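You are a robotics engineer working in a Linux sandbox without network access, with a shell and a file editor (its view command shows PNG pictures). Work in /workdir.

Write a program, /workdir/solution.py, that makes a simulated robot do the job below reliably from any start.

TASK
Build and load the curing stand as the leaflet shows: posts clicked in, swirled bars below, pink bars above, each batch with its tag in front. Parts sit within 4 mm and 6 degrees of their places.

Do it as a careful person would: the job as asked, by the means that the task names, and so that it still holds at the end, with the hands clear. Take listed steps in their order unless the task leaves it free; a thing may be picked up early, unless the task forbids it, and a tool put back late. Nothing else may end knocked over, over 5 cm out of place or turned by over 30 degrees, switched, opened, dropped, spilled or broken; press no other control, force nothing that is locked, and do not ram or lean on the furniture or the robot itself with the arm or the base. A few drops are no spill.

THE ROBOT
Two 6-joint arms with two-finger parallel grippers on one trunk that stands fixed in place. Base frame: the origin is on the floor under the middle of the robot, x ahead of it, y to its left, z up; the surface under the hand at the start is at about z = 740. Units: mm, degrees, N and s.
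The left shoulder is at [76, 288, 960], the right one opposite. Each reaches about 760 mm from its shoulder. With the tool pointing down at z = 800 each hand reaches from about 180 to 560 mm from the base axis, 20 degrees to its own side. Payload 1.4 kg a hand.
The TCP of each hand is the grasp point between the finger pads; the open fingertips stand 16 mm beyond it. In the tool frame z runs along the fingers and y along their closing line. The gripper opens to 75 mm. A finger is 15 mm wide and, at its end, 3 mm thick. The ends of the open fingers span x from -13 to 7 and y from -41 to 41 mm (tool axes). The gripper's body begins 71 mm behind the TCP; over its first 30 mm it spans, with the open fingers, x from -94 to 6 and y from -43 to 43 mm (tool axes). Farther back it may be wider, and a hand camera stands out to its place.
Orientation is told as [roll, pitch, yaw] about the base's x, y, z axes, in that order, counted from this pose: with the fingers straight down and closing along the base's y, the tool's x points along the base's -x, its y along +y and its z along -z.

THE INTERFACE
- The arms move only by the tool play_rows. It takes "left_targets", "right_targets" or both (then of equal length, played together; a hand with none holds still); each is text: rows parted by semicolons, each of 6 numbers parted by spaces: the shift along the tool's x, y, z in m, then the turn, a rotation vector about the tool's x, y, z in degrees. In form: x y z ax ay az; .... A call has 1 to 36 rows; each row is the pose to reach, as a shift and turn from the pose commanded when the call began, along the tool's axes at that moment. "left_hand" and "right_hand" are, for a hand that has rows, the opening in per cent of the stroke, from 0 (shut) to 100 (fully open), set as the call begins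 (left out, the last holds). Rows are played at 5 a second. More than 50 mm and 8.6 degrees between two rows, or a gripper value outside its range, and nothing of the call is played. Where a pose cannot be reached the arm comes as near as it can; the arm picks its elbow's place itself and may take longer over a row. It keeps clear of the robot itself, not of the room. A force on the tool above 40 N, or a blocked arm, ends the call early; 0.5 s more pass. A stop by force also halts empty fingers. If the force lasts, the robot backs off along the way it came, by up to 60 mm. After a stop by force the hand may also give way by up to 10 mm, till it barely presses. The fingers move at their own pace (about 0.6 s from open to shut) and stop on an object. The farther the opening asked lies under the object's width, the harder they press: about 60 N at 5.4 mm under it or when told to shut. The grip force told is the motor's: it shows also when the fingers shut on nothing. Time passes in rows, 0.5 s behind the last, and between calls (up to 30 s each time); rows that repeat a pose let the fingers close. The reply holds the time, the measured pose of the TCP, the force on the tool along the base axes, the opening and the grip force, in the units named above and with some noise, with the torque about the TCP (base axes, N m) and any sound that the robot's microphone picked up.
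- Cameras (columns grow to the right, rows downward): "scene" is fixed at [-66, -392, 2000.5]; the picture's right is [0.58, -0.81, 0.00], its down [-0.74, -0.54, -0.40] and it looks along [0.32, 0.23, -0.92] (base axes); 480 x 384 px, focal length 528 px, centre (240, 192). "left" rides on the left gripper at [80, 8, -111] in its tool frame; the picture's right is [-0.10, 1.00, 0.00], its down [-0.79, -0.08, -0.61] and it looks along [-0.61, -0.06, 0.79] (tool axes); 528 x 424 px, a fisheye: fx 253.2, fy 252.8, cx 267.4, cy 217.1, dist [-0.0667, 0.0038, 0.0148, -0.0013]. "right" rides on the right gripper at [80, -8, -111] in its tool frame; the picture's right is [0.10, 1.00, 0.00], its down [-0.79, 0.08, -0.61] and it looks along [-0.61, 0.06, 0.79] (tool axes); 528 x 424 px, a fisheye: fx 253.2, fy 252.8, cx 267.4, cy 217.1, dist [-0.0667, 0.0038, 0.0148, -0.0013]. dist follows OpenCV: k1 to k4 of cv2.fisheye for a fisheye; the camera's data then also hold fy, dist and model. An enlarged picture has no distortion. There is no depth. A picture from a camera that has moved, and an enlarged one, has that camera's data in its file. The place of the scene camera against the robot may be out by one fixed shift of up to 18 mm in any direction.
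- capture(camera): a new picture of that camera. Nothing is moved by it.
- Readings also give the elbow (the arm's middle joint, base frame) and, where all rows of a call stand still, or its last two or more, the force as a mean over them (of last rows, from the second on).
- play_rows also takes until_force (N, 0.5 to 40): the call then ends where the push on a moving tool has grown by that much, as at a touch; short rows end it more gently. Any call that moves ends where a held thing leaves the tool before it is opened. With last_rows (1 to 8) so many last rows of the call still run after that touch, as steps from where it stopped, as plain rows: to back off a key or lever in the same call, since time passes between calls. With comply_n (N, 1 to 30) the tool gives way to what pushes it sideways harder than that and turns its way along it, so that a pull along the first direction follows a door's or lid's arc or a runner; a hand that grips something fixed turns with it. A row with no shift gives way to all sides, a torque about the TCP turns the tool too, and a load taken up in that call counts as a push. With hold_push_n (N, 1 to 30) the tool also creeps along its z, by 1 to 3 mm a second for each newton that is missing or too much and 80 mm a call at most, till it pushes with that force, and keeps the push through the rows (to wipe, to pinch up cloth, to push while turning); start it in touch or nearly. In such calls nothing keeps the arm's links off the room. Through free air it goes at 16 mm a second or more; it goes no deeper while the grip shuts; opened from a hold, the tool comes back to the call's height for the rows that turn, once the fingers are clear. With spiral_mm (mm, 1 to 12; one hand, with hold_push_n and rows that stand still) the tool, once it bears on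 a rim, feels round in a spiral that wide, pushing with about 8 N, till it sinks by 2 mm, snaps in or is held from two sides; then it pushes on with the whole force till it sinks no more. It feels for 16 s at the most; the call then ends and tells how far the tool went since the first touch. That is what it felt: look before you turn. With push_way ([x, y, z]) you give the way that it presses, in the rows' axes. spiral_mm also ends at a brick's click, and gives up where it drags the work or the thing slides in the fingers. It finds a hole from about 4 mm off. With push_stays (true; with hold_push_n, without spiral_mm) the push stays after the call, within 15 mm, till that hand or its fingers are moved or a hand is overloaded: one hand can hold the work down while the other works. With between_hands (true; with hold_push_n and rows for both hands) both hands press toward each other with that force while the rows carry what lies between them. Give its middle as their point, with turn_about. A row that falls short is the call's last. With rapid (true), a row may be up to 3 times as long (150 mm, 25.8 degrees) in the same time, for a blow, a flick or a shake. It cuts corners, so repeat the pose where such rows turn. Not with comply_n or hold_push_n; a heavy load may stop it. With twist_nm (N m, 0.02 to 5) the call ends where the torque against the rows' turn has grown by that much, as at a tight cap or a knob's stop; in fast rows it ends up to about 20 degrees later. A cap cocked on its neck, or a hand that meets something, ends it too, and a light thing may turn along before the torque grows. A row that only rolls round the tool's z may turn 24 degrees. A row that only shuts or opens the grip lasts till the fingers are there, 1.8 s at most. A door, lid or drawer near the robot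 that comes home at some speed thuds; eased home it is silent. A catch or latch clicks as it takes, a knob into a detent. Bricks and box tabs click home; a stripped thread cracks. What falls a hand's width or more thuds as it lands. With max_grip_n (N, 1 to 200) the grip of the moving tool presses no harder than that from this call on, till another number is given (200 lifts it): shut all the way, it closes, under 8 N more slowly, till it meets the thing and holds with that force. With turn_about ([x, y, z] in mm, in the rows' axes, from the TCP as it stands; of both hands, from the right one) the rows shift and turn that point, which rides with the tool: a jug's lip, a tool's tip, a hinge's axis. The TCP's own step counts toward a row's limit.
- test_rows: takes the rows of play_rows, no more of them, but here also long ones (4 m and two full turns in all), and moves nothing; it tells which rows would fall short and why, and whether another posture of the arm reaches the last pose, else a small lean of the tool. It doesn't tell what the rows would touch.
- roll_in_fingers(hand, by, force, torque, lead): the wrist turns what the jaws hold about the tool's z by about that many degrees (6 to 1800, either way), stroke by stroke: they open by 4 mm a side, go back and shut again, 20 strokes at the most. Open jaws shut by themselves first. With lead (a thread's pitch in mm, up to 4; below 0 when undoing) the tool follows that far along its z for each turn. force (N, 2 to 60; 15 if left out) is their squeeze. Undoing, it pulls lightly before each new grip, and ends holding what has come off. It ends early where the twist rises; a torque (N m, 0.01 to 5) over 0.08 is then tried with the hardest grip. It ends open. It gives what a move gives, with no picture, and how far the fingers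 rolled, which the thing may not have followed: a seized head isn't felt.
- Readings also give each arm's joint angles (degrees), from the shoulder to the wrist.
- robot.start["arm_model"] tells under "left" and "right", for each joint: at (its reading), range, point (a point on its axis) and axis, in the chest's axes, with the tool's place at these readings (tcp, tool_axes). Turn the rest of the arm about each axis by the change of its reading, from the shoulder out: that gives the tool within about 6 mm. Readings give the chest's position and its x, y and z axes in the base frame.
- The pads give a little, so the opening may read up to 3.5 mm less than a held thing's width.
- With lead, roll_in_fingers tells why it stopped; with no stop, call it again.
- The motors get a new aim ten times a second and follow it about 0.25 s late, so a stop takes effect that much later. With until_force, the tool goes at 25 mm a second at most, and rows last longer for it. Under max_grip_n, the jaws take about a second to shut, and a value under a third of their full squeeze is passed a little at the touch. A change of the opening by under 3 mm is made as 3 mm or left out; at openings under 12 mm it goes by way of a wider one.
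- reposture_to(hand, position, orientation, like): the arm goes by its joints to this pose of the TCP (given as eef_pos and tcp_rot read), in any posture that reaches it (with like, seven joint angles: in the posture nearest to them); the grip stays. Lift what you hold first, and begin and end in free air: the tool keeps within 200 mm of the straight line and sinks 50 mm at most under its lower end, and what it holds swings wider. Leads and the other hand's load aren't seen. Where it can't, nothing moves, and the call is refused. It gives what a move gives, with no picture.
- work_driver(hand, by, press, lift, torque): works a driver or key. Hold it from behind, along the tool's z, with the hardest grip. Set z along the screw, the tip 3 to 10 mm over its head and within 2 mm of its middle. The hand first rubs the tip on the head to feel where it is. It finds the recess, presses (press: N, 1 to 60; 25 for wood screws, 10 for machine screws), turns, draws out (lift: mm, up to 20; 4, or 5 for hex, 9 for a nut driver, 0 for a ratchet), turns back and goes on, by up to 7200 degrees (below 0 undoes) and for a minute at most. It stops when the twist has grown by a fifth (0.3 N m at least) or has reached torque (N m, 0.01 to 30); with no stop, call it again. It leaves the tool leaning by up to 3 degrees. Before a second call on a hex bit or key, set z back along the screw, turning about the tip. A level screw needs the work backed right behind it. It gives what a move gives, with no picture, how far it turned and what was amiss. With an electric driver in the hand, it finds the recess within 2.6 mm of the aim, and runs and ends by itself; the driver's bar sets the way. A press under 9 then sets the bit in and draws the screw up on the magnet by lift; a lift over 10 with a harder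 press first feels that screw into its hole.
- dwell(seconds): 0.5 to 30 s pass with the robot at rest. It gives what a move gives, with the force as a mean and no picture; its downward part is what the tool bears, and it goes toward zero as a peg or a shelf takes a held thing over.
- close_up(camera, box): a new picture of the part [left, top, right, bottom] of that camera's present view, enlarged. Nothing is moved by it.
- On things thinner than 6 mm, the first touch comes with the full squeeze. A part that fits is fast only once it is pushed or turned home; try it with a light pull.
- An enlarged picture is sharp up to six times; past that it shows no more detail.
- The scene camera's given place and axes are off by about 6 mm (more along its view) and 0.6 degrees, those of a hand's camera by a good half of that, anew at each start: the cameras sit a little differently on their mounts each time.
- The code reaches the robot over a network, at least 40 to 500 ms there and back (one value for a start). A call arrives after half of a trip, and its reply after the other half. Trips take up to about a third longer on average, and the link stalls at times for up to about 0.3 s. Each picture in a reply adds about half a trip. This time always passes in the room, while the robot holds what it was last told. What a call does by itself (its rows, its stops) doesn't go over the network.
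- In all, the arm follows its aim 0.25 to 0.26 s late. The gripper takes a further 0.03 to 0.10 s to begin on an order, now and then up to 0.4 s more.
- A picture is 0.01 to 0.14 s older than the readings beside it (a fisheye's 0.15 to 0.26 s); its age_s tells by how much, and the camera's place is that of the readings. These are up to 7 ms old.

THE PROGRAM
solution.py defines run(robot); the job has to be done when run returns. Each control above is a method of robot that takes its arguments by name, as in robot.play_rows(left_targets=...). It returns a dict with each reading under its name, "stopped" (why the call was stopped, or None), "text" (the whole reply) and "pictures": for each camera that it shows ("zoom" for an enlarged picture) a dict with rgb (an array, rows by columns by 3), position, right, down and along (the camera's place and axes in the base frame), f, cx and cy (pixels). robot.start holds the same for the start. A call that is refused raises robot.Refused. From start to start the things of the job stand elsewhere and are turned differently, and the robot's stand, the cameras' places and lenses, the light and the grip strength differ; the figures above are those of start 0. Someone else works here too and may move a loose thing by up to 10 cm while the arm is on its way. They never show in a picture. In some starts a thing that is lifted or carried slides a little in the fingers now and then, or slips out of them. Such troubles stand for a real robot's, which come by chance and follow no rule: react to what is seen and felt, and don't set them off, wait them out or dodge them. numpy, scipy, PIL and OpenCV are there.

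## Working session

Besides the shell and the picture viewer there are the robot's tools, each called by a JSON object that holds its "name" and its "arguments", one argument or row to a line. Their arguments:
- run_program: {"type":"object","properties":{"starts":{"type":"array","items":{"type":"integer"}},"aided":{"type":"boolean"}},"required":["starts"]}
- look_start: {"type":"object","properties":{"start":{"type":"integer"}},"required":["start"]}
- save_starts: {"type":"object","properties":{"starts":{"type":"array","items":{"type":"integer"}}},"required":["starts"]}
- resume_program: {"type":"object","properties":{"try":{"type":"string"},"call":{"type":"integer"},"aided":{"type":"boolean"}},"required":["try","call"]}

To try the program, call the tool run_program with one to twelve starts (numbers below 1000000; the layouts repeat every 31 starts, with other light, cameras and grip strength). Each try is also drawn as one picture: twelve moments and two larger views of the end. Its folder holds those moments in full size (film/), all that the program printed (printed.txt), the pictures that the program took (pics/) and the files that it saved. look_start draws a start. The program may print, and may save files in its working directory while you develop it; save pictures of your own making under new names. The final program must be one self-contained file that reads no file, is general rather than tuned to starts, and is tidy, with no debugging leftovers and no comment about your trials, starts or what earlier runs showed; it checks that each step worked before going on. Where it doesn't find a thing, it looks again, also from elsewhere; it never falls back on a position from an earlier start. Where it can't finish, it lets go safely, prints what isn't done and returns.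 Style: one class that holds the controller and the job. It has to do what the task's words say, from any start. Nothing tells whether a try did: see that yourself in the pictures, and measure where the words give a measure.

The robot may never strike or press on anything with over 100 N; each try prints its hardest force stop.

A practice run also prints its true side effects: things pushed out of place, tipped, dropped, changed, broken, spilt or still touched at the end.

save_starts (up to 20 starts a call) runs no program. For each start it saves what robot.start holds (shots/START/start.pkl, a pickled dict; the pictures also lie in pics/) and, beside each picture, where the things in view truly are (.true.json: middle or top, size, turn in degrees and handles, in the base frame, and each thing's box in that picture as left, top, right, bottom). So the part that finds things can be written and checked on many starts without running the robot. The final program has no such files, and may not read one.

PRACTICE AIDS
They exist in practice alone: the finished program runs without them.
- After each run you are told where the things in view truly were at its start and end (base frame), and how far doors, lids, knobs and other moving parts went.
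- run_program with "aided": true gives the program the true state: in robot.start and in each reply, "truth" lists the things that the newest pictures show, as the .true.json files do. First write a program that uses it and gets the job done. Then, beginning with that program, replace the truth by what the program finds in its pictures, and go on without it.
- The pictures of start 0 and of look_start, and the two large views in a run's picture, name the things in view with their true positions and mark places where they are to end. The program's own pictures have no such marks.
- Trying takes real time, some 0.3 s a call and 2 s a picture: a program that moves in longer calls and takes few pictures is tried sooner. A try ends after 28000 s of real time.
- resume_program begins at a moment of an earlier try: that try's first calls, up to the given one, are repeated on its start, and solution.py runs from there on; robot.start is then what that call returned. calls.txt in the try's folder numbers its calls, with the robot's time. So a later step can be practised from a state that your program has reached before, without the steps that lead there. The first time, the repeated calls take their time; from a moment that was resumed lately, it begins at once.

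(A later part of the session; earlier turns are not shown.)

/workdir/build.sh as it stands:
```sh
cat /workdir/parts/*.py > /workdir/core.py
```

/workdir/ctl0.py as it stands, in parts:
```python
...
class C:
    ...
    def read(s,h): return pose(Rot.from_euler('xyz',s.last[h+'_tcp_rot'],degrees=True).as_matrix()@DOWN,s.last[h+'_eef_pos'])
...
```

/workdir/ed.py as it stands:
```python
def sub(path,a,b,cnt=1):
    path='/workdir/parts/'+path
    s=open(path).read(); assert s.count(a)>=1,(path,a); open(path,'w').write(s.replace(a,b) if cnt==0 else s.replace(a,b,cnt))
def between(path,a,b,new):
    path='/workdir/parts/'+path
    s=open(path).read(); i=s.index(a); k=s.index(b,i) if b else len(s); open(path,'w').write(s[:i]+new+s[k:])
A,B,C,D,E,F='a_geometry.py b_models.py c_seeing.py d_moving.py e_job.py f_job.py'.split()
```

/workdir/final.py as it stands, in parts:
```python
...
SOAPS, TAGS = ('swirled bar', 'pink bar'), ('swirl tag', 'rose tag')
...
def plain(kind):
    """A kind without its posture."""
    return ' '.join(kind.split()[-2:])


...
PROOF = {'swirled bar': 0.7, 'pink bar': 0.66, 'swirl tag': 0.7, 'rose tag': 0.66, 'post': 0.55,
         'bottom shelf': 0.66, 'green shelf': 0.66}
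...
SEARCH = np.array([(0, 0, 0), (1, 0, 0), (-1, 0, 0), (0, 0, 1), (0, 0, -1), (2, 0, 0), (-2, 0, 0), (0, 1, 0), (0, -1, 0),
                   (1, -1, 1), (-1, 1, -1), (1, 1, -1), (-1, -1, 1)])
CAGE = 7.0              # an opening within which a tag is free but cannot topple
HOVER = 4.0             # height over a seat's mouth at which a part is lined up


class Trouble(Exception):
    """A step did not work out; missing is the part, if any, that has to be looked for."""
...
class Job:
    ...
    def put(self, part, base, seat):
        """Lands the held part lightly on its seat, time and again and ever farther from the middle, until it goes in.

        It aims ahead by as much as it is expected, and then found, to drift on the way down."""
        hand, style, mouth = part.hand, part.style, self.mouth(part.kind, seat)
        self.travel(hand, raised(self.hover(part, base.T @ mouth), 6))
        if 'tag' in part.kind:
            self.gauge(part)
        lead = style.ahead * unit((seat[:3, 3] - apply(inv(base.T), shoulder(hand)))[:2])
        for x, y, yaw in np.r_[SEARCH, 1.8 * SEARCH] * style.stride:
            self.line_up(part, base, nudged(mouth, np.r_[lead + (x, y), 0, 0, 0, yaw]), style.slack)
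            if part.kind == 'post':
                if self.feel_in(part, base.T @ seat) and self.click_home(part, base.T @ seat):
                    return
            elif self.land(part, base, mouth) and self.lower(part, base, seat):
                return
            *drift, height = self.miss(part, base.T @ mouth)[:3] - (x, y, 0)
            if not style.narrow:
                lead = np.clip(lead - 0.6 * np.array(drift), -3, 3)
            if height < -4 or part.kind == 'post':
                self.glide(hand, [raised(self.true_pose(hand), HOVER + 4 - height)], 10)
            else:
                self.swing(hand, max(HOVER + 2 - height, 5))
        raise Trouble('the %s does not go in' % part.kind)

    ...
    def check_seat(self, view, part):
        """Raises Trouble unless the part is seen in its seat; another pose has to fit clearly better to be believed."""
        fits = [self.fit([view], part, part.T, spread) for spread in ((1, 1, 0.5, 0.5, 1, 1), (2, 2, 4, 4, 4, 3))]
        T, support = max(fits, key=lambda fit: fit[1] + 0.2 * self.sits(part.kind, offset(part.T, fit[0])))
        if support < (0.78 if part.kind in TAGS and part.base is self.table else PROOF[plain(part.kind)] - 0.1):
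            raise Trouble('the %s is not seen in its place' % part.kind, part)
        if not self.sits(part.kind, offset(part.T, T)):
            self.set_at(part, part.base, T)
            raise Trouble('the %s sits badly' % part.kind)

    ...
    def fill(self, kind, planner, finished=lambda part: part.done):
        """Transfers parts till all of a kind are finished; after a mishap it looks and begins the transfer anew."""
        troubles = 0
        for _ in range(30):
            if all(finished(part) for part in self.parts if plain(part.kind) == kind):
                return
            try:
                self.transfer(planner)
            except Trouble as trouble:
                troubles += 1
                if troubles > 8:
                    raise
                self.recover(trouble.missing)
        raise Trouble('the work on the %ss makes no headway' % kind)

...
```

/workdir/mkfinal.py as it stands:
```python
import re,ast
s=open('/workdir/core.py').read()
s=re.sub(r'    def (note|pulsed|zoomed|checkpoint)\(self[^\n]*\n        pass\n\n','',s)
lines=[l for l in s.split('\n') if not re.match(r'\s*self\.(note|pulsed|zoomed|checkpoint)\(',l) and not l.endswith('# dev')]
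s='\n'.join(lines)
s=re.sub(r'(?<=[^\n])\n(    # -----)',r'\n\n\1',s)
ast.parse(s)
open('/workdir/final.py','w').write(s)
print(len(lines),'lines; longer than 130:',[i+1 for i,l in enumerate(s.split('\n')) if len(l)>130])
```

View /workdir/runs/081_start270/film.png

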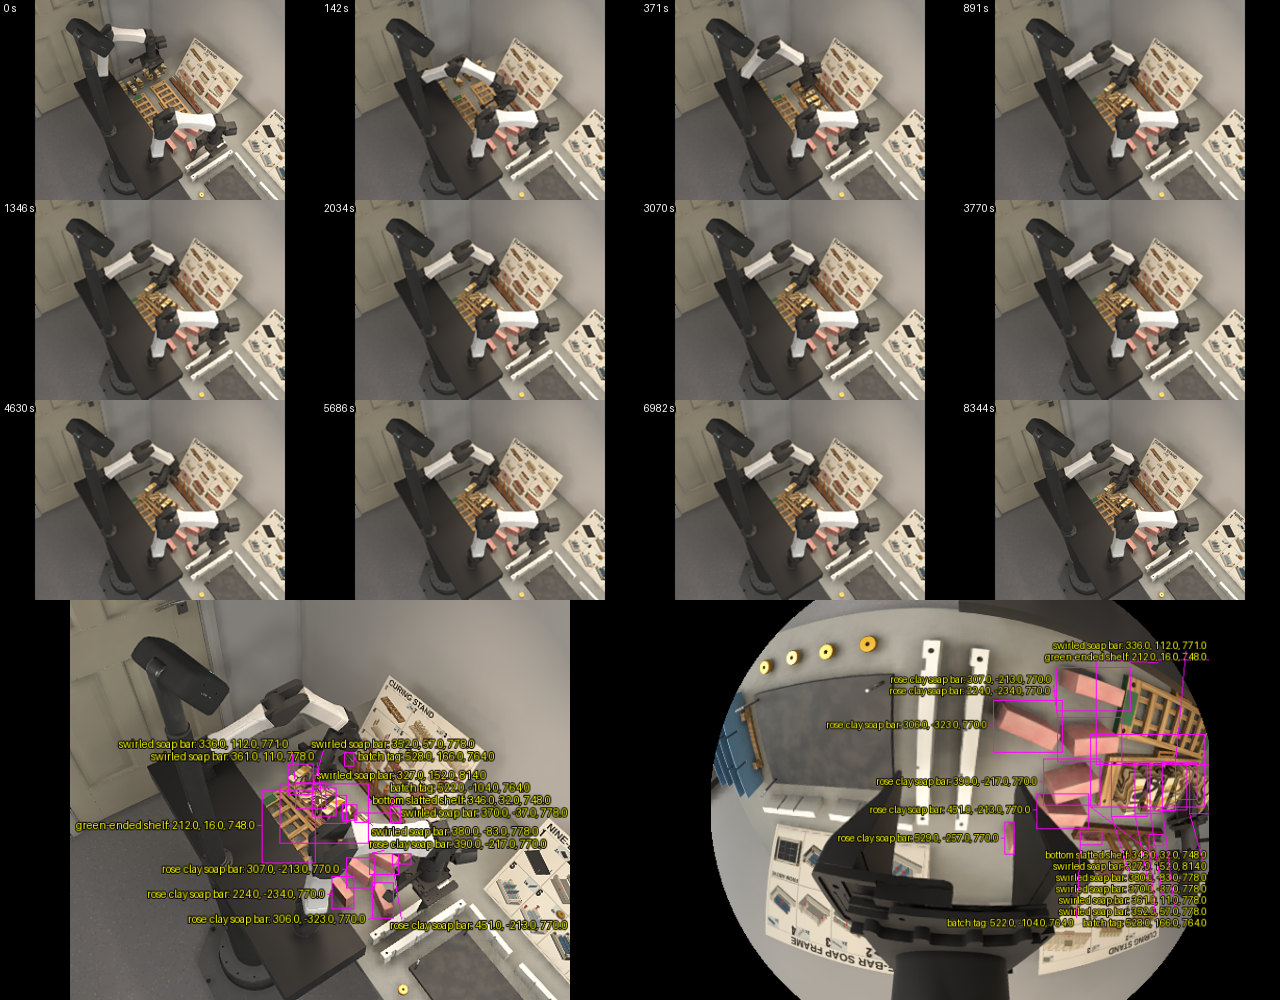

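```bash
cd /workdir && for k in swirled pink; do grep -h " result $k bar" runs/081_*/log.txt | awk '{print $NF}' | sort -n | head -6 | tr '\n' ' '; echo $k; done
cat > e50.py <<'EOF'
from ed import *
sub(F,"""        if support < (0.78 if part.kind in TAGS and part.base is self.table else PROOF[plain(part.kind)] - 0.1):
""","""        if part.base is self.table:
            needed = 0.78 if part.kind in TAGS else PROOF[plain(part.kind)] - 0.1
        else:       # swirls bear out much of any outline by chance
            needed = 0.76 if part.kind == 'swirled bar' else PROOF[part.kind] - 0.1
        if support < needed:
""")
sub(F,"""        for x, y, yaw in np.r_[SEARCH, 1.8 * SEARCH] * style.stride:
""","""        begun = self.reply['t']
        for x, y, yaw in np.r_[SEARCH, 1.8 * SEARCH] * style.stride:
            if self.reply['t'] > begun + PATIENCE:
                break
""")
sub(F,"if troubles > 8:","if troubles > 8 or self.reply['t'] > TIME_LIMIT:")
sub(C,"HOVER = 4.0             # height over a seat's mouth at which a part is lined up\n","HOVER = 4.0             # height over a seat's mouth at which a part is lined up\nPATIENCE = 400.0        # seconds for which a part is offered to its seat\nTIME_LIMIT = 3000.0     # seconds after which a mishap ends the work\n")
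EOF
python3 e50.py && sh build.sh && python3 mkfinal.py && cp final.py solution.py && cp final.py final_082.py && python3 -c "import solution; print('ok')" && diff final_077.py solution.py; awk 'length>130' solution.py | wc -l; grep -c "self.note\|checkpoint" solution.py
```

```text
0.64 0.84 0.85 0.85 0.85 0.86 swirled
0.88 0.88 0.88 0.88 0.89 0.89 pink
2102 lines; longer than 130: []
ok
573a574,575
> PATIENCE = 400.0        # seconds for which a part is offered to its seat
> TIME_LIMIT = 3000.0     # seconds after which a mishap ends the work
747c749
<         bar.grip = inv(view.tool) @ T @ pose((shift if abs(shift) < 5 else 0, 0, 0))
---
>         bar.grip = inv(view.tool) @ T @ pose((shift if -8 < shift < 4 else 0, 0, 0))
1786a1789
>         begun = self.reply['t']
1787a1791,1792
>             if self.reply['t'] > begun + PATIENCE:
>                 break
1864c1869,1872
<         view = self.look(hand)
---
>         views = [self.look(hand)]
>         if part.kind in SOAPS and base is not self.table:
>             views += self.side_views(hand)
>             self.check_pocket(views, part)
1866c1874
<             self.check_seat(view, part)
---
>             self.check_seat(views, part)
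1869c1877,1896
<     def check_seat(self, view, part):
---
>     def side_views(self, hand):
>         """A view from a little to one side, if the hand has room and reach for it."""
>         start, points = self.true_pose(hand), hand_points(round(self.opening(hand)))
>         for y, z in product((50, -50, 30, -30), (10, 0)):
>             way = [pose((0, share * y * SIDE[hand], z)) @ start for share in (0.5, 1)]
>             if all(self.reaches(hand, T, 2) and self.clearance(hand, T, points, self.obstacles()) > 8 for T in way):
>                 self.glide(hand, way[1:], 20)
>                 return [self.look(hand)]
>         return []
> 
>     def check_pocket(self, views, bar):
>         """Raises Trouble if a bar rests on a rail with one end; seen from straight behind it would pass for seated."""
>         seated = self.fit(views, bar, bar.T, (1.3, 1, 0.3, 0.3, 0.3, 1))[1]
>         perches = [bar.T @ pose((end * x, 0, 4.3), ry(-7 * end)) for end, x in product((1, -1), (2, 7))]
>         T, support = max((self.fit(views, bar, T, (1.5, 1, 0.3, 0.5, 0.5, 1)) for T in perches), key=lambda fit: fit[1])
>         if support > max(seated, PROOF[bar.kind]):
>             self.set_at(bar, bar.base, T)
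>             raise Trouble('the %s rests on a rail' % bar.kind)
> 
>     def check_seat(self, views, part):
1871c1898
<         fits = [self.fit([view], part, part.T, spread) for spread in ((1, 1, 0.5, 0.5, 1, 1), (2, 2, 4, 4, 4, 3))]
---
>         fits = [self.fit(views, part, part.T, spread) for spread in ((1, 1, 0.5, 0.5, 1, 1), (2, 2, 4, 4, 4, 3))]
1873c1900,1904
<         if support < (0.78 if part.kind in TAGS and part.base is self.table else PROOF[plain(part.kind)] - 0.1):
---
>         if part.base is self.table:
>             needed = 0.78 if part.kind in TAGS else PROOF[plain(part.kind)] - 0.1
>         else:       # swirls bear out much of any outline by chance
>             needed = 0.76 if part.kind == 'swirled bar' else PROOF[part.kind] - 0.1
>         if support < needed:
2004c2035
<                 if troubles > 8:
---
>                 if troubles > 8 or self.reply['t'] > TIME_LIMIT:
0
0
```

{"name": "run_program", "arguments": {
  "starts": [273,274,275,276,277,278,279,280,281,282]
}}

```text
start 273: the program ran to its end; ended at 1282 s after 786 calls; force stops 0; side effects: none; picture: runs/082_start273/film.png
truly, at the start (base frame, mm): bottom slatted shelf middle [455.0, 29.0, 748.0], turned -89.0 degrees; green-ended shelf middle [289.0, 22.0, 748.0], turned -92.0 degrees; swirled soap bar middle [240.0, 285.0, 770.0], turned -87.0 degrees; swirled soap bar middle [321.0, 311.0, 770.0], turned -67.0 degrees; swirled soap bar middle [387.0, 259.0, 770.0], turned -100.0 degrees; swirled soap bar middle [445.0, 292.0, 770.0], turned -91.0 degrees; swirled soap bar middle [496.0, 261.0, 770.0], turned -96.0 degrees; swirled soap bar middle [583.0, 306.0, 770.0], turned -92.0 degrees; batch tag middle [575.0, 173.0, 764.0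], turned -89.0 degrees; rose clay soap bar middle [242.0, -232.0, 770.0], turned -74.0 degrees; rose clay soap bar middle [326.0, -276.0, 770.0], turned -82.0 degrees; rose clay soap bar middle [382.0, -240.0, 770.0], turned -95.0 degrees; rose clay soap bar middle [434.0, -256.0, 770.0], turned -84.0 degrees; rose clay soap bar middle [502.0, -264.0, 770.0], turned -110.0 degrees; rose clay soap bar middle [609.0, -241.0, 770.0], turned -87.0 degrees; batch tag middle [581.0, -97.0, 764.0], turned -89.0 degrees
truly, at the end (base frame, mm): bottom slatted shelf middle [454.0, 29.0, 748.0], turned -89.0 degrees; green-ended shelf middle [454.0, 30.0, 851.0], turned -89.0 degrees; swirled soap bar middle [462.0, -91.0, 778.0], turned 1.0 degrees; swirled soap bar middle [463.0, -42.0, 778.0], turned 1.0 degrees; swirled soap bar middle [463.0, 6.0, 778.0], turned -179.0 degrees; swirled soap bar middle [463.0, 52.0, 778.0], turned 1.0 degrees; swirled soap bar middle [463.0, 101.0, 778.0], turned -179.0 degrees; swirled soap bar middle [461.0, 150.0, 778.0], turned 0.0 degrees; batch tag middle [397.0, 29.0, 763.0], turned -89.0 degrees; rose clay soap bar middle [461.0, 102.0, 880.0], turned 1.0 degrees; rose clay soap bar middle [459.0, 150.0, 880.0], turned 1.0 degrees; rose clay soap bar middle [462.0, 55.0, 880.0], turned -179.0 degrees; rose clay soap bar middle [463.0, 6.0, 880.0], turned -179.0 degrees; rose clay soap bar middle [464.0, -42.0, 880.0], turned -179.0 degrees; rose clay soap bar middle [463.0, -89.0, 880.0], turned 1.0 degrees; batch tag middle [396.0, 28.0, 865.0], turned -89.0 degrees
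The stand is built and loaded.

start 274: the program ran to its end; ended at 1483 s after 681 calls; force stops 0; side effects: none; picture: runs/082_start274/film.png
truly, at the start (base frame, mm): bottom slatted shelf middle [420.0, -74.0, 748.0], turned -90.0 degrees; green-ended shelf middle [268.0, -65.0, 748.0], turned -90.0 degrees; swirled soap bar middle [207.0, 181.0, 770.0], turned -94.0 degrees; swirled soap bar middle [268.0, 172.0, 770.0], turned -94.0 degrees; swirled soap bar middle [328.0, 173.0, 770.0], turned -75.0 degrees; swirled soap bar middle [385.0, 163.0, 770.0], turned -92.0 degrees; swirled soap bar middle [454.0, 193.0, 770.0], turned -104.0 degrees; swirled soap bar middle [589.0, 179.0, 770.0], turned -75.0 degrees; batch tag middle [525.0, 70.0, 764.0], turned -89.0 degrees; rose clay soap bar middle [210.0, -327.0, 770.0], turned -65.0 degrees; rose clay soap bar middle [278.0, -316.0, 770.0], turned -92.0 degrees; rose clay soap bar middle [334.0, -307.0, 770.0], turned -91.0 degrees; rose clay soap bar middle [390.0, -307.0, 770.0], turned -103.0 degrees; rose clay soap bar middle [452.0, -314.0, 770.0], turned -99.0 degrees; rose clay soap bar middle [523.0, -305.0, 770.0], turned -63.0 degrees; batch tag middle [532.0, -200.0, 764.0], turned -89.0 degrees
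truly, at the end (base frame, mm): bottom slatted shelf middle [420.0, -74.0, 748.0], turned -90.0 degrees; green-ended shelf middle [420.0, -73.0, 851.0], turned -90.0 degrees; swirled soap bar middle [428.0, -98.0, 778.0], turned 0.0 degrees; swirled soap bar middle [426.0, -194.0, 778.0], turned 180.0 degrees; swirled soap bar middle [426.0, -147.0, 778.0], turned 179.0 degrees; swirled soap bar middle [428.0, -50.0, 778.0], turned -1.0 degrees; swirled soap bar middle [428.0, -1.0, 778.0], turned 180.0 degrees; swirled soap bar middle [431.0, 46.0, 778.0], turned 0.0 degrees; batch tag middle [364.0, -73.0, 763.0], turned -90.0 degrees; rose clay soap bar middle [425.0, -193.0, 880.0], turned 0.0 degrees; rose clay soap bar middle [430.0, 47.0, 880.0], turned 0.0 degrees; rose clay soap bar middle [429.0, 0.0, 880.0], turned 0.0 degrees; rose clay soap bar middle [427.0, -49.0, 880.0], turned 0.0 degrees; rose clay soap bar middle [427.0, -97.0, 880.0], turned 0.0 degrees; rose clay soap bar middle [427.0, -144.0, 880.0], turned 0.0 degrees; batch tag middle [363.0, -72.0, 865.0], turned -91.0 degrees
The stand is built and loaded.

start 275: the program ran to its end; ended at 1320 s after 717 calls; force stops 0; side effects: none; picture: runs/082_start275/film.png
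truly, at the start (base frame, mm): bottom slatted shelf middle [462.0, 16.0, 748.0], turned -90.0 degrees; green-ended shelf middle [295.0, 29.0, 748.0], turned -90.0 degrees; swirled soap bar middle [254.0, 284.0, 770.0], turned -88.0 degrees; swirled soap bar middle [326.0, 291.0, 770.0], turned -95.0 degrees; swirled soap bar middle [383.0, 298.0, 770.0], turned -92.0 degrees; swirled soap bar middle [434.0, 300.0, 770.0], turned -99.0 degrees; swirled soap bar middle [504.0, 277.0, 770.0], turned -80.0 degrees; swirled soap bar middle [638.0, 285.0, 770.0], turned -72.0 degrees; batch tag middle [585.0, 179.0, 764.0], turned -91.0 degrees; rose clay soap bar middle [253.0, -207.0, 770.0], turned -80.0 degrees; rose clay soap bar middle [316.0, -221.0, 770.0], turned -81.0 degrees; rose clay soap bar middle [368.0, -246.0, 770.0], turned -88.0 degrees; rose clay soap bar middle [445.0, -237.0, 770.0], turned -95.0 degrees; rose clay soap bar middle [501.0, -233.0, 770.0], turned -94.0 degrees; rose clay soap bar middle [594.0, -211.0, 770.0], turned -75.0 degrees; batch tag middle [578.0, -91.0, 764.0], turned -91.0 degrees
truly, at the end (base frame, mm): bottom slatted shelf middle [461.0, 16.0, 748.0], turned -90.0 degrees; green-ended shelf middle [461.0, 16.0, 851.0], turned -90.0 degrees; swirled soap bar middle [470.0, -104.0, 778.0], turned 1.0 degrees; swirled soap bar middle [469.0, -56.0, 778.0], turned -179.0 degrees; swirled soap bar middle [470.0, -9.0, 778.0], turned 0.0 degrees; swirled soap bar middle [470.0, 41.0, 778.0], turned -179.0 degrees; swirled soap bar middle [469.0, 89.0, 778.0], turned 0.0 degrees; swirled soap bar middle [468.0, 138.0, 778.0], turned 0.0 degrees; batch tag middle [404.0, 16.0, 763.0], turned -89.0 degrees; rose clay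 soap bar middle [468.0, 137.0, 880.0], turned 1.0 degrees; rose clay soap bar middle [469.0, 89.0, 880.0], turned 1.0 degrees; rose clay soap bar middle [471.0, 41.0, 880.0], turned -179.0 degrees; rose clay soap bar middle [470.0, -7.0, 880.0], turned -179.0 degrees; rose clay soap bar middle [471.0, -55.0, 880.0], turned -179.0 degrees; rose clay soap bar middle [471.0, -103.0, 880.0], turned -179.0 degrees; batch tag middle [404.0, 15.0, 865.0], turned -89.0 degrees
The stand is built and loaded.

start 276: the program ran to its end; ended at 1503 s after 735 calls; force stops 0; side effects: none; picture: runs/082_start276/film.png
truly, at the start (base frame, mm): bottom slatted shelf middle [407.0, -55.0, 748.0], turned -91.0 degrees; green-ended shelf middle [242.0, -66.0, 748.0], turned -92.0 degrees; swirled soap bar middle [186.0, 178.0, 770.0], turned -97.0 degrees; swirled soap bar middle [275.0, 199.0, 770.0], turned -98.0 degrees; swirled soap bar middle [337.0, 194.0, 770.0], turned -84.0 degrees; swirled soap bar middle [394.0, 196.0, 770.0], turned -97.0 degrees; swirled soap bar middle [447.0, 177.0, 770.0], turned -84.0 degrees; swirled soap bar middle [620.0, 130.0, 770.0], turned -102.0 degrees; batch tag middle [517.0, 66.0, 764.0], turned -90.0 degrees; rose clay soap bar middle [200.0, -335.0, 770.0], turned -87.0 degrees; rose clay soap bar middle [269.0, -296.0, 770.0], turned -93.0 degrees; rose clay soap bar middle [332.0, -359.0, 770.0], turned -96.0 degrees; rose clay soap bar middle [399.0, -307.0, 770.0], turned -93.0 degrees; rose clay soap bar middle [450.0, -283.0, 770.0], turned -89.0 degrees; rose clay soap bar middle [533.0, -317.0, 770.0], turned -117.0 degrees; batch tag middle [516.0, -204.0, 764.0], turned -90.0 degrees
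truly, at the end (base frame, mm): bottom slatted shelf middle [407.0, -55.0, 748.0], turned -91.0 degrees; green-ended shelf middle [406.0, -55.0, 851.0], turned -91.0 degrees; swirled soap bar middle [414.0, 18.0, 778.0], turned -1.0 degrees; swirled soap bar middle [412.0, -175.0, 778.0], turned 179.0 degrees; swirled soap bar middle [414.0, -128.0, 778.0], turned 179.0 degrees; swirled soap bar middle [416.0, -77.0, 778.0], turned 180.0 degrees; swirled soap bar middle [414.0, -32.0, 778.0], turned -1.0 degrees; swirled soap bar middle [415.0, 66.0, 778.0], turned -1.0 degrees; batch tag middle [350.0, -53.0, 763.0], turned -91.0 degrees; rose clay soap bar middle [413.0, -174.0, 880.0], turned 0.0 degrees; rose clay soap bar middle [418.0, 66.0, 880.0], turned 179.0 degrees; rose clay soap bar middle [415.0, 17.0, 880.0], turned 180.0 degrees; rose clay soap bar middle [415.0, -30.0, 880.0], turned 0.0 degrees; rose clay soap bar middle [415.0, -78.0, 880.0], turned 0.0 degrees; rose clay soap bar middle [414.0, -127.0, 880.0], turned 179.0 degrees; batch tag middle [350.0, -54.0, 865.0], turned -91.0 degrees
The stand is built and loaded.

start 277: the program ran to its end; ended at 1349 s after 749 calls; force stops 0; side effects: none; picture: runs/082_start277/film.png
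truly, at the start (base frame, mm): bottom slatted shelf middle [407.0, -5.0, 748.0], turned -89.0 degrees; green-ended shelf middle [254.0, -20.0, 748.0], turned -90.0 degrees; swirled soap bar middle [186.0, 233.0, 770.0], turned -85.0 degrees; swirled soap bar middle [274.0, 255.0, 770.0], turned -75.0 degrees; swirled soap bar middle [339.0, 233.0, 770.0], turned -95.0 degrees; swirled soap bar middle [390.0, 261.0, 770.0], turned -91.0 degrees; swirled soap bar middle [437.0, 248.0, 770.0], turned -89.0 degrees; swirled soap bar middle [517.0, 249.0, 770.0], turned -97.0 degrees; batch tag middle [533.0, 115.0, 764.0], turned -90.0 degrees; rose clay soap bar middle [220.0, -295.0, 770.0], turned -86.0 degrees; rose clay soap bar middle [270.0, -275.0, 770.0], turned -95.0 degrees; rose clay soap bar middle [328.0, -253.0, 770.0], turned -103.0 degrees; rose clay soap bar middle [405.0, -265.0, 770.0], turned -88.0 degrees; rose clay soap bar middle [459.0, -237.0, 770.0], turned -96.0 degrees; rose clay soap bar middle [547.0, -296.0, 770.0], turned -74.0 degrees; batch tag middle [533.0, -155.0, 764.0], turned -90.0 degrees
truly, at the end (base frame, mm): bottom slatted shelf middle [407.0, -5.0, 748.0], turned -89.0 degrees; green-ended shelf middle [406.0, -6.0, 851.0], turned -89.0 degrees; swirled soap bar middle [414.0, 114.0, 778.0], turned -179.0 degrees; swirled soap bar middle [415.0, -125.0, 778.0], turned 0.0 degrees; swirled soap bar middle [417.0, -78.0, 778.0], turned 1.0 degrees; swirled soap bar middle [417.0, -30.0, 778.0], turned 1.0 degrees; swirled soap bar middle [416.0, 17.0, 778.0], turned 1.0 degrees; swirled soap bar middle [414.0, 67.0, 778.0], turned -179.0 degrees; batch tag middle [348.0, -5.0, 763.0], turned -89.0 degrees; rose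 clay soap bar middle [412.0, 66.0, 880.0], turned -179.0 degrees; rose clay soap bar middle [413.0, 115.0, 880.0], turned 1.0 degrees; rose clay soap bar middle [414.0, 20.0, 880.0], turned -179.0 degrees; rose clay soap bar middle [414.0, -30.0, 880.0], turned 1.0 degrees; rose clay soap bar middle [415.0, -77.0, 880.0], turned -179.0 degrees; rose clay soap bar middle [416.0, -125.0, 880.0], turned 1.0 degrees; batch tag middle [349.0, -6.0, 865.0], turned -89.0 degrees
The stand is built and loaded.

start 278: the program ran to its end; ended at 1287 s after 759 calls; force stops 0; side effects: none; picture: runs/082_start278/film.png
truly, at the start (base frame, mm): bottom slatted shelf middle [415.0, 80.0, 748.0], turned -90.0 degrees; green-ended shelf middle [240.0, 68.0, 748.0], turned -91.0 degrees; swirled soap bar middle [197.0, 332.0, 770.0], turned -107.0 degrees; swirled soap bar middle [282.0, 317.0, 770.0], turned -92.0 degrees; swirled soap bar middle [329.0, 322.0, 770.0], turned -87.0 degrees; swirled soap bar middle [386.0, 327.0, 770.0], turned -83.0 degrees; swirled soap bar middle [456.0, 365.0, 770.0], turned -93.0 degrees; swirled soap bar middle [535.0, 317.0, 770.0], turned -107.0 degrees; batch tag middle [536.0, 222.0, 764.0], turned -93.0 degrees; rose clay soap bar middle [199.0, -202.0, 770.0], turned -65.0 degrees; rose clay soap bar middle [273.0, -216.0, 770.0], turned -99.0 degrees; rose clay soap bar middle [345.0, -220.0, 770.0], turned -90.0 degrees; rose clay soap bar middle [392.0, -169.0, 770.0], turned -95.0 degrees; rose clay soap bar middle [448.0, -148.0, 770.0], turned -85.0 degrees; rose clay soap bar middle [562.0, -180.0, 770.0], turned -100.0 degrees; batch tag middle [519.0, -48.0, 764.0], turned -93.0 degrees
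truly, at the end (base frame, mm): bottom slatted shelf middle [414.0, 80.0, 748.0], turned -90.0 degrees; green-ended shelf middle [414.0, 81.0, 851.0], turned -90.0 degrees; swirled soap bar middle [424.0, 201.0, 778.0], turned 180.0 degrees; swirled soap bar middle [424.0, -42.0, 778.0], turned 0.0 degrees; swirled soap bar middle [423.0, 7.0, 778.0], turned 180.0 degrees; swirled soap bar middle [422.0, 56.0, 778.0], turned -1.0 degrees; swirled soap bar middle [423.0, 104.0, 778.0], turned 0.0 degrees; swirled soap bar middle [422.0, 152.0, 778.0], turned 180.0 degrees; batch tag middle [357.0, 81.0, 763.0], turned -91.0 degrees; rose clay soap bar middle [422.0, -38.0, 880.0], turned 180.0 degrees; rose clay soap bar middle [423.0, 201.0, 880.0], turned 0.0 degrees; rose clay soap bar middle [424.0, 153.0, 880.0], turned 0.0 degrees; rose clay soap bar middle [421.0, 106.0, 880.0], turned -180.0 degrees; rose clay soap bar middle [422.0, 58.0, 880.0], turned -180.0 degrees; rose clay soap bar middle [422.0, 9.0, 880.0], turned -180.0 degrees; batch tag middle [357.0, 80.0, 865.0], turned -90.0 degrees
The stand is built and loaded.

start 279: the program ran to its end; ended at 1400 s after 697 calls; force stops 0; side effects: none; picture: runs/082_start279/film.png
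truly, at the start (base frame, mm): bottom slatted shelf middle [408.0, -118.0, 748.0], turned -92.0 degrees; green-ended shelf middle [243.0, -127.0, 748.0], turned -93.0 degrees; swirled soap bar middle [209.0, 144.0, 770.0], turned -111.0 degrees; swirled soap bar middle [273.0, 133.0, 770.0], turned -90.0 degrees; swirled soap bar middle [337.0, 144.0, 770.0], turned -81.0 degrees; swirled soap bar middle [403.0, 133.0, 770.0], turned -92.0 degrees; swirled soap bar middle [458.0, 150.0, 770.0], turned -94.0 degrees; swirled soap bar middle [528.0, 144.0, 770.0], turned -86.0 degrees; batch tag middle [538.0, 32.0, 764.0], turned -94.0 degrees; rose clay soap bar middle [210.0, -376.0, 770.0], turned -106.0 degrees; rose clay soap bar middle [267.0, -377.0, 770.0], turned -90.0 degrees; rose clay soap bar middle [330.0, -396.0, 770.0], turned -94.0 degrees; rose clay soap bar middle [389.0, -393.0, 770.0], turned -95.0 degrees; rose clay soap bar middle [450.0, -371.0, 770.0], turned -70.0 degrees; rose clay soap bar middle [523.0, -404.0, 770.0], turned -102.0 degrees; batch tag middle [520.0, -238.0, 764.0], turned -94.0 degrees
truly, at the end (base frame, mm): bottom slatted shelf middle [408.0, -118.0, 748.0], turned -92.0 degrees; green-ended shelf middle [408.0, -118.0, 851.0], turned -92.0 degrees; swirled soap bar middle [419.0, -96.0, 778.0], turned -2.0 degrees; swirled soap bar middle [410.0, -238.0, 778.0], turned 178.0 degrees; swirled soap bar middle [413.0, -191.0, 778.0], turned 178.0 degrees; swirled soap bar middle [413.0, -144.0, 778.0], turned 178.0 degrees; swirled soap bar middle [420.0, -48.0, 778.0], turned -2.0 degrees; swirled soap bar middle [420.0, 1.0, 778.0], turned -2.0 degrees; batch tag middle [352.0, -115.0, 763.0], turned -92.0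 degrees; rose clay soap bar middle [418.0, -44.0, 880.0], turned -1.0 degrees; rose clay soap bar middle [420.0, 2.0, 880.0], turned -1.0 degrees; rose clay soap bar middle [416.0, -94.0, 880.0], turned -1.0 degrees; rose clay soap bar middle [415.0, -142.0, 880.0], turned 179.0 degrees; rose clay soap bar middle [414.0, -190.0, 880.0], turned -2.0 degrees; rose clay soap bar middle [413.0, -238.0, 880.0], turned -2.0 degrees; batch tag middle [350.0, -117.0, 865.0], turned -92.0 degrees
The stand is built and loaded.

start 280: the program ran to its end; ended at 1396 s after 788 calls; force stops 0; side effects: none; picture: runs/082_start280/film.png
truly, at the start (base frame, mm): bottom slatted shelf middle [462.0, 35.0, 748.0], turned -91.0 degrees; green-ended shelf middle [298.0, 43.0, 748.0], turned -89.0 degrees; swirled soap bar middle [253.0, 281.0, 770.0], turned -87.0 degrees; swirled soap bar middle [304.0, 302.0, 770.0], turned -85.0 degrees; swirled soap bar middle [357.0, 305.0, 770.0], turned -94.0 degrees; swirled soap bar middle [441.0, 302.0, 770.0], turned -87.0 degrees; swirled soap bar middle [513.0, 286.0, 770.0], turned -93.0 degrees; swirled soap bar middle [576.0, 265.0, 770.0], turned -69.0 degrees; batch tag middle [580.0, 167.0, 764.0], turned -89.0 degrees; rose clay soap bar middle [253.0, -215.0, 770.0], turned -79.0 degrees; rose clay soap bar middle [320.0, -257.0, 770.0], turned -110.0 degrees; rose clay soap bar middle [379.0, -215.0, 770.0], turned -92.0 degrees; rose clay soap bar middle [435.0, -237.0, 770.0], turned -80.0 degrees; rose clay soap bar middle [511.0, -218.0, 770.0], turned -85.0 degrees; rose clay soap bar middle [585.0, -241.0, 770.0], turned -98.0 degrees; batch tag middle [585.0, -103.0, 764.0], turned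 -89.0 degrees
truly, at the end (base frame, mm): bottom slatted shelf middle [462.0, 35.0, 748.0], turned -91.0 degrees; green-ended shelf middle [462.0, 35.0, 851.0], turned -91.0 degrees; swirled soap bar middle [470.0, -86.0, 778.0], turned -1.0 degrees; swirled soap bar middle [468.0, -38.0, 778.0], turned -1.0 degrees; swirled soap bar middle [469.0, 11.0, 778.0], turned -1.0 degrees; swirled soap bar middle [472.0, 57.0, 778.0], turned -1.0 degrees; swirled soap bar middle [472.0, 106.0, 778.0], turned -1.0 degrees; swirled soap bar middle [474.0, 154.0, 778.0], turned -1.0 degrees; batch tag middle [405.0, 36.0, 763.0], turned -91.0 degrees; rose clay soap bar middle [473.0, 155.0, 880.0], turned 0.0 degrees; rose clay soap bar middle [472.0, 107.0, 880.0], turned 0.0 degrees; rose clay soap bar middle [470.0, 60.0, 880.0], turned 180.0 degrees; rose clay soap bar middle [470.0, 12.0, 880.0], turned 180.0 degrees; rose clay soap bar middle [468.0, -37.0, 880.0], turned 180.0 degrees; rose clay soap bar middle [469.0, -84.0, 880.0], turned 180.0 degrees; batch tag middle [404.0, 34.0, 865.0], turned -91.0 degrees
The stand is built and loaded.

start 281: the program ran to its end; ended at 1685 s after 879 calls; force stops 0; side effects: none; picture: runs/082_start281/film.png
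truly, at the start (base frame, mm): bottom slatted shelf middle [415.0, -20.0, 748.0], turned -90.0 degrees; green-ended shelf middle [267.0, -7.0, 748.0], turned -90.0 degrees; swirled soap bar middle [199.0, 224.0, 770.0], turned -78.0 degrees; swirled soap bar middle [279.0, 245.0, 770.0], turned -85.0 degrees; swirled soap bar middle [339.0, 235.0, 770.0], turned -92.0 degrees; swirled soap bar middle [395.0, 262.0, 770.0], turned -81.0 degrees; swirled soap bar middle [450.0, 240.0, 770.0], turned -95.0 degrees; swirled soap bar middle [562.0, 241.0, 770.0], turned -77.0 degrees; batch tag middle [525.0, 100.0, 764.0], turned -87.0 degrees; rose clay soap bar middle [200.0, -275.0, 770.0], turned -95.0 degrees; rose clay soap bar middle [278.0, -255.0, 770.0], turned -85.0 degrees; rose clay soap bar middle [338.0, -300.0, 770.0], turned -92.0 degrees; rose clay soap bar middle [397.0, -304.0, 770.0], turned -86.0 degrees; rose clay soap bar middle [450.0, -297.0, 770.0], turned -87.0 degrees; rose clay soap bar middle [519.0, -273.0, 770.0], turned -93.0 degrees; batch tag middle [537.0, -170.0, 764.0], turned -87.0 degrees
truly, at the end (base frame, mm): bottom slatted shelf middle [414.0, -20.0, 748.0], turned -90.0 degrees; green-ended shelf middle [414.0, -19.0, 851.0], turned -90.0 degrees; swirled soap bar middle [424.0, 101.0, 778.0], turned 0.0 degrees; swirled soap bar middle [421.0, -140.0, 778.0], turned 180.0 degrees; swirled soap bar middle [423.0, -91.0, 778.0], turned 1.0 degrees; swirled soap bar middle [423.0, -44.0, 778.0], turned 0.0 degrees; swirled soap bar middle [423.0, 3.0, 778.0], turned 180.0 degrees; swirled soap bar middle [422.0, 53.0, 778.0], turned 0.0 degrees; batch tag middle [358.0, -19.0, 763.0], turned -91.0 degrees; rose clay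 soap bar middle [422.0, -139.0, 880.0], turned -180.0 degrees; rose clay soap bar middle [424.0, 100.0, 880.0], turned 1.0 degrees; rose clay soap bar middle [423.0, 53.0, 880.0], turned -179.0 degrees; rose clay soap bar middle [423.0, 6.0, 880.0], turned -179.0 degrees; rose clay soap bar middle [421.0, -44.0, 880.0], turned -179.0 degrees; rose clay soap bar middle [424.0, -92.0, 880.0], turned 1.0 degrees; batch tag middle [358.0, -19.0, 865.0], turned -90.0 degrees
The stand is built and loaded.

start 282: the program ran to its end; ended at 1107 s after 664 calls; force stops 0; side effects: none; picture: runs/082_start282/film.png
truly, at the start (base frame, mm): bottom slatted shelf middle [472.0, -28.0, 748.0], turned -88.0 degrees; green-ended shelf middle [302.0, -31.0, 748.0], turned -93.0 degrees; swirled soap bar middle [266.0, 224.0, 770.0], turned -100.0 degrees; swirled soap bar middle [328.0, 269.0, 770.0], turned -96.0 degrees; swirled soap bar middle [382.0, 224.0, 770.0], turned -97.0 degrees; swirled soap bar middle [438.0, 210.0, 770.0], turned -95.0 degrees; swirled soap bar middle [510.0, 244.0, 770.0], turned -95.0 degrees; swirled soap bar middle [581.0, 239.0, 770.0], turned -73.0 degrees; batch tag middle [601.0, 110.0, 764.0], turned -90.0 degrees; rose clay soap bar middle [263.0, -299.0, 770.0], turned -95.0 degrees; rose clay soap bar middle [330.0, -301.0, 770.0], turned -87.0 degrees; rose clay soap bar middle [385.0, -318.0, 770.0], turned -91.0 degrees; rose clay soap bar middle [430.0, -266.0, 770.0], turned -89.0 degrees; rose clay soap bar middle [481.0, -301.0, 770.0], turned -94.0 degrees; rose clay soap bar middle [553.0, -279.0, 770.0], turned -106.0 degrees; batch tag middle [603.0, -160.0, 764.0], turned -90.0 degrees
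truly, at the end (base frame, mm): bottom slatted shelf middle [471.0, -28.0, 748.0], turned -88.0 degrees; green-ended shelf middle [267.0, 23.0, 748.0], turned -94.0 degrees; swirled soap bar middle [481.0, -147.0, 778.0], turned -178.0 degrees; swirled soap bar middle [481.0, -100.0, 778.0], turned -178.0 degrees; swirled soap bar middle [482.0, -51.0, 778.0], turned 2.0 degrees; swirled soap bar middle [479.0, -4.0, 778.0], turned -178.0 degrees; swirled soap bar middle [477.0, 44.0, 778.0], turned -178.0 degrees; swirled soap bar middle [478.0, 91.0, 778.0], turned 2.0 degrees; batch tag middle [414.0, -29.0, 763.0], turned -89.0 degrees; rose clay soap bar middle [263.0, -299.0, 770.0], turned -95.0 degrees; rose clay soap bar middle [330.0, -301.0, 770.0], turned -87.0 degrees; rose clay soap bar middle [385.0, -318.0, 770.0], turned -91.0 degrees; rose clay soap bar middle [430.0, -266.0, 770.0], turned -89.0 degrees; rose clay soap bar middle [481.0, -301.0, 770.0], turned -94.0 degrees; rose clay soap bar middle [553.0, -279.0, 770.0], turned -106.0 degrees; batch tag middle [357.0, 215.0, 758.0], turned -90.0 degrees
Stopped because no arm reaches. Not in place: green shelf (1), pink bar (6), rose tag (1).
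```

View /workdir/runs/082_start282/film.png

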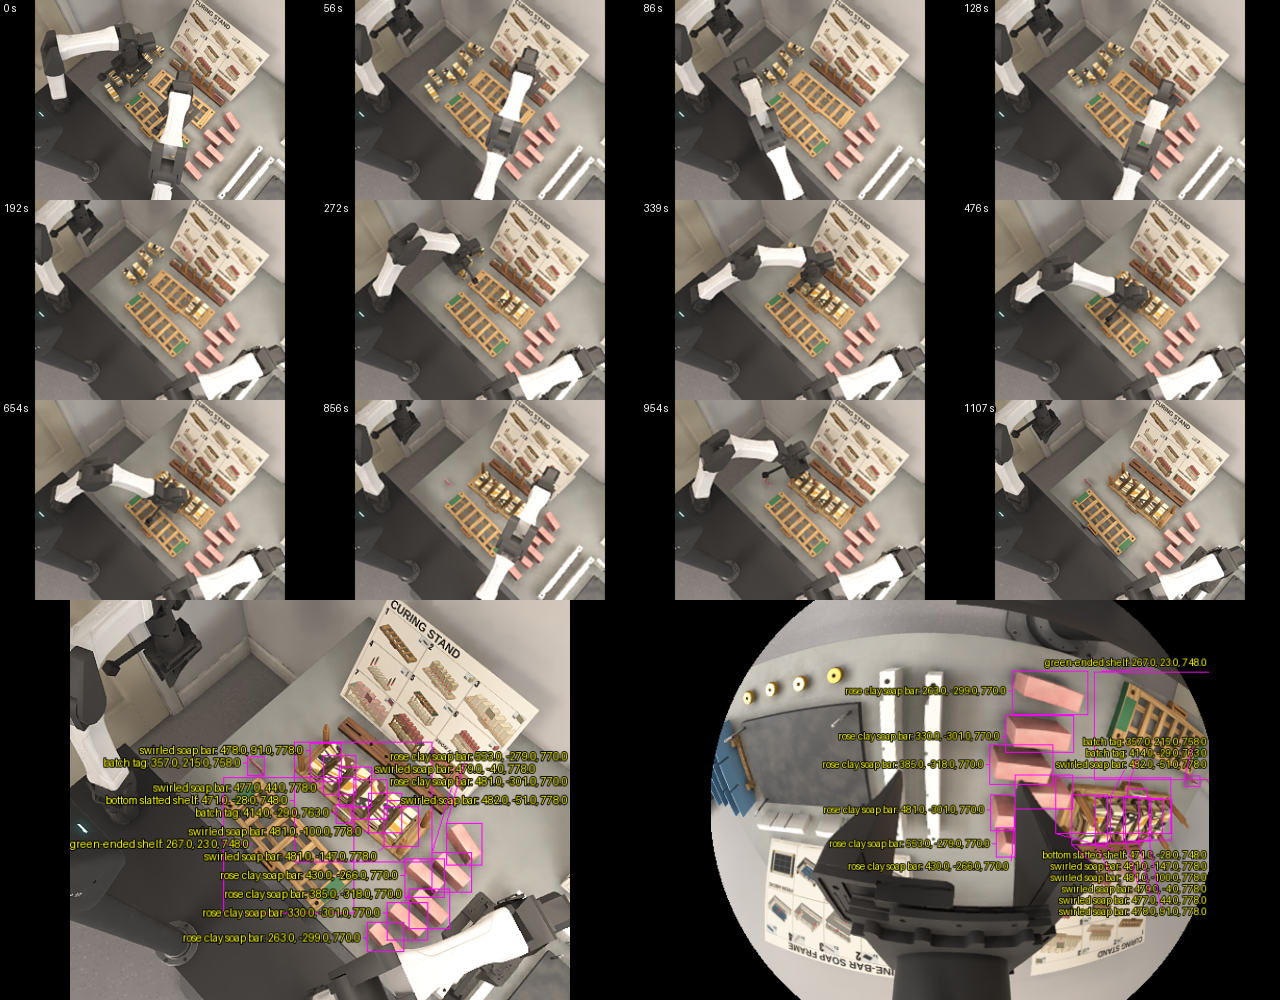

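```bash
cd /workdir && cmp solution.py runs/082_start273/solution.py && echo "solution.py is the file that was run" && python3 - <<'EOF'
import numpy as np
D={273:((454,29,-89),(454,30),[(462,-91),(463,-42),(463,6),(463,52),(463,101),(461,150),(461,102),(459,150),(462,55),(463,6),(464,-42),(463,-89)],[(397,29),(396,28)]),
274:((420,-74,-90),(420,-73),[(428,-98),(426,-194),(426,-147),(428,-50),(428,-1),(431,46),(425,-193),(430,47),(429,0),(427,-49),(427,-97),(427,-144)],[(364,-73),(363,-72)]),
275:((461,16,-90),(461,16),[(470,-104),(469,-56),(470,-9),(470,41),(469,89),(468,138),(468,137),(469,89),(471,41),(470,-7),(471,-55),(471,-103)],[(404,16),(404,15)]),
276:((407,-55,-91),(406,-55),[(414,18),(412,-175),(414,-128),(416,-77),(414,-32),(415,66),(413,-174),(418,66),(415,17),(415,-30),(415,-78),(414,-127)],[(350,-53),(350,-54)]),
277:((407,-5,-89),(406,-6),[(414,114),(415,-125),(417,-78),(417,-30),(416,17),(414,67),(412,66),(413,115),(414,20),(414,-30),(415,-77),(416,-125)],[(348,-5),(349,-6)]),
278:((414,80,-90),(414,81),[(424,201),(424,-42),(423,7),(422,56),(423,104),(422,152),(422,-38),(423,201),(424,153),(421,106),(422,58),(422,9)],[(357,81),(357,80)]),
279:((408,-118,-92),(408,-118),[(419,-96),(410,-238),(413,-191),(413,-144),(420,-48),(420,1),(418,-44),(420,2),(416,-94),(415,-142),(414,-190),(413,-238)],[(352,-115),(350,-117)]),
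280:((462,35,-91),(462,35),[(470,-86),(468,-38),(469,11),(472,57),(472,106),(474,154),(473,155),(472,107),(470,60),(470,12),(468,-37),(469,-84)],[(405,36),(404,34)]),
281:((414,-20,-90),(414,-19),[(424,101),(421,-140),(423,-91),(423,-44),(423,3),(422,53),(422,-139),(424,100),(423,53),(423,6),(421,-44),(424,-92)],[(358,-19),(358,-19)])}
for s,((x,y,a),g,b,t) in D.items():
    a=np.radians(a+90); R=np.array([[np.cos(a),-np.sin(a)],[np.sin(a),np.cos(a)]]); L=lambda p:(np.array(p)-(x,y))@R
    eb=max(np.hypot(u-8.5,np.abs(48*(np.arange(6)-2.5)-v).min()) for u,v in L(b))
    print(s,'bars %.1f tags %.1f shelf %.1f'%(eb,np.linalg.norm(L(t)-(-57,0),axis=1).max(),np.linalg.norm(L(g))))
EOF
```

```text
solution.py is the file that was run
273 bars 2.6 tags 1.0 shelf 1.0
274 bars 3.6 tags 2.0 shelf 1.0
275 bars 2.5 tags 1.0 shelf 0.0
276 bars 3.0 tags 1.0 shelf 1.0
277 bars 2.6 tags 2.2 shelf 1.4
278 bars 2.5 tags 1.0 shelf 1.0
279 bars 3.2 tags 1.4 shelf 0.0
280 bars 2.1 tags 2.2 shelf 0.0
281 bars 2.1 tags 1.4 shelf 1.0
```

```bash
cd /workdir && cmp solution.py final_082.py && echo identical; wc -l solution.py; python3 -c "import ast;ast.parse(open('/workdir/solution.py').read());print('parses')"; grep -nE "open\(|pickle|truth|imread|imwrite" solution.py | head
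```

```text
identical
2102 solution.py
parses
```

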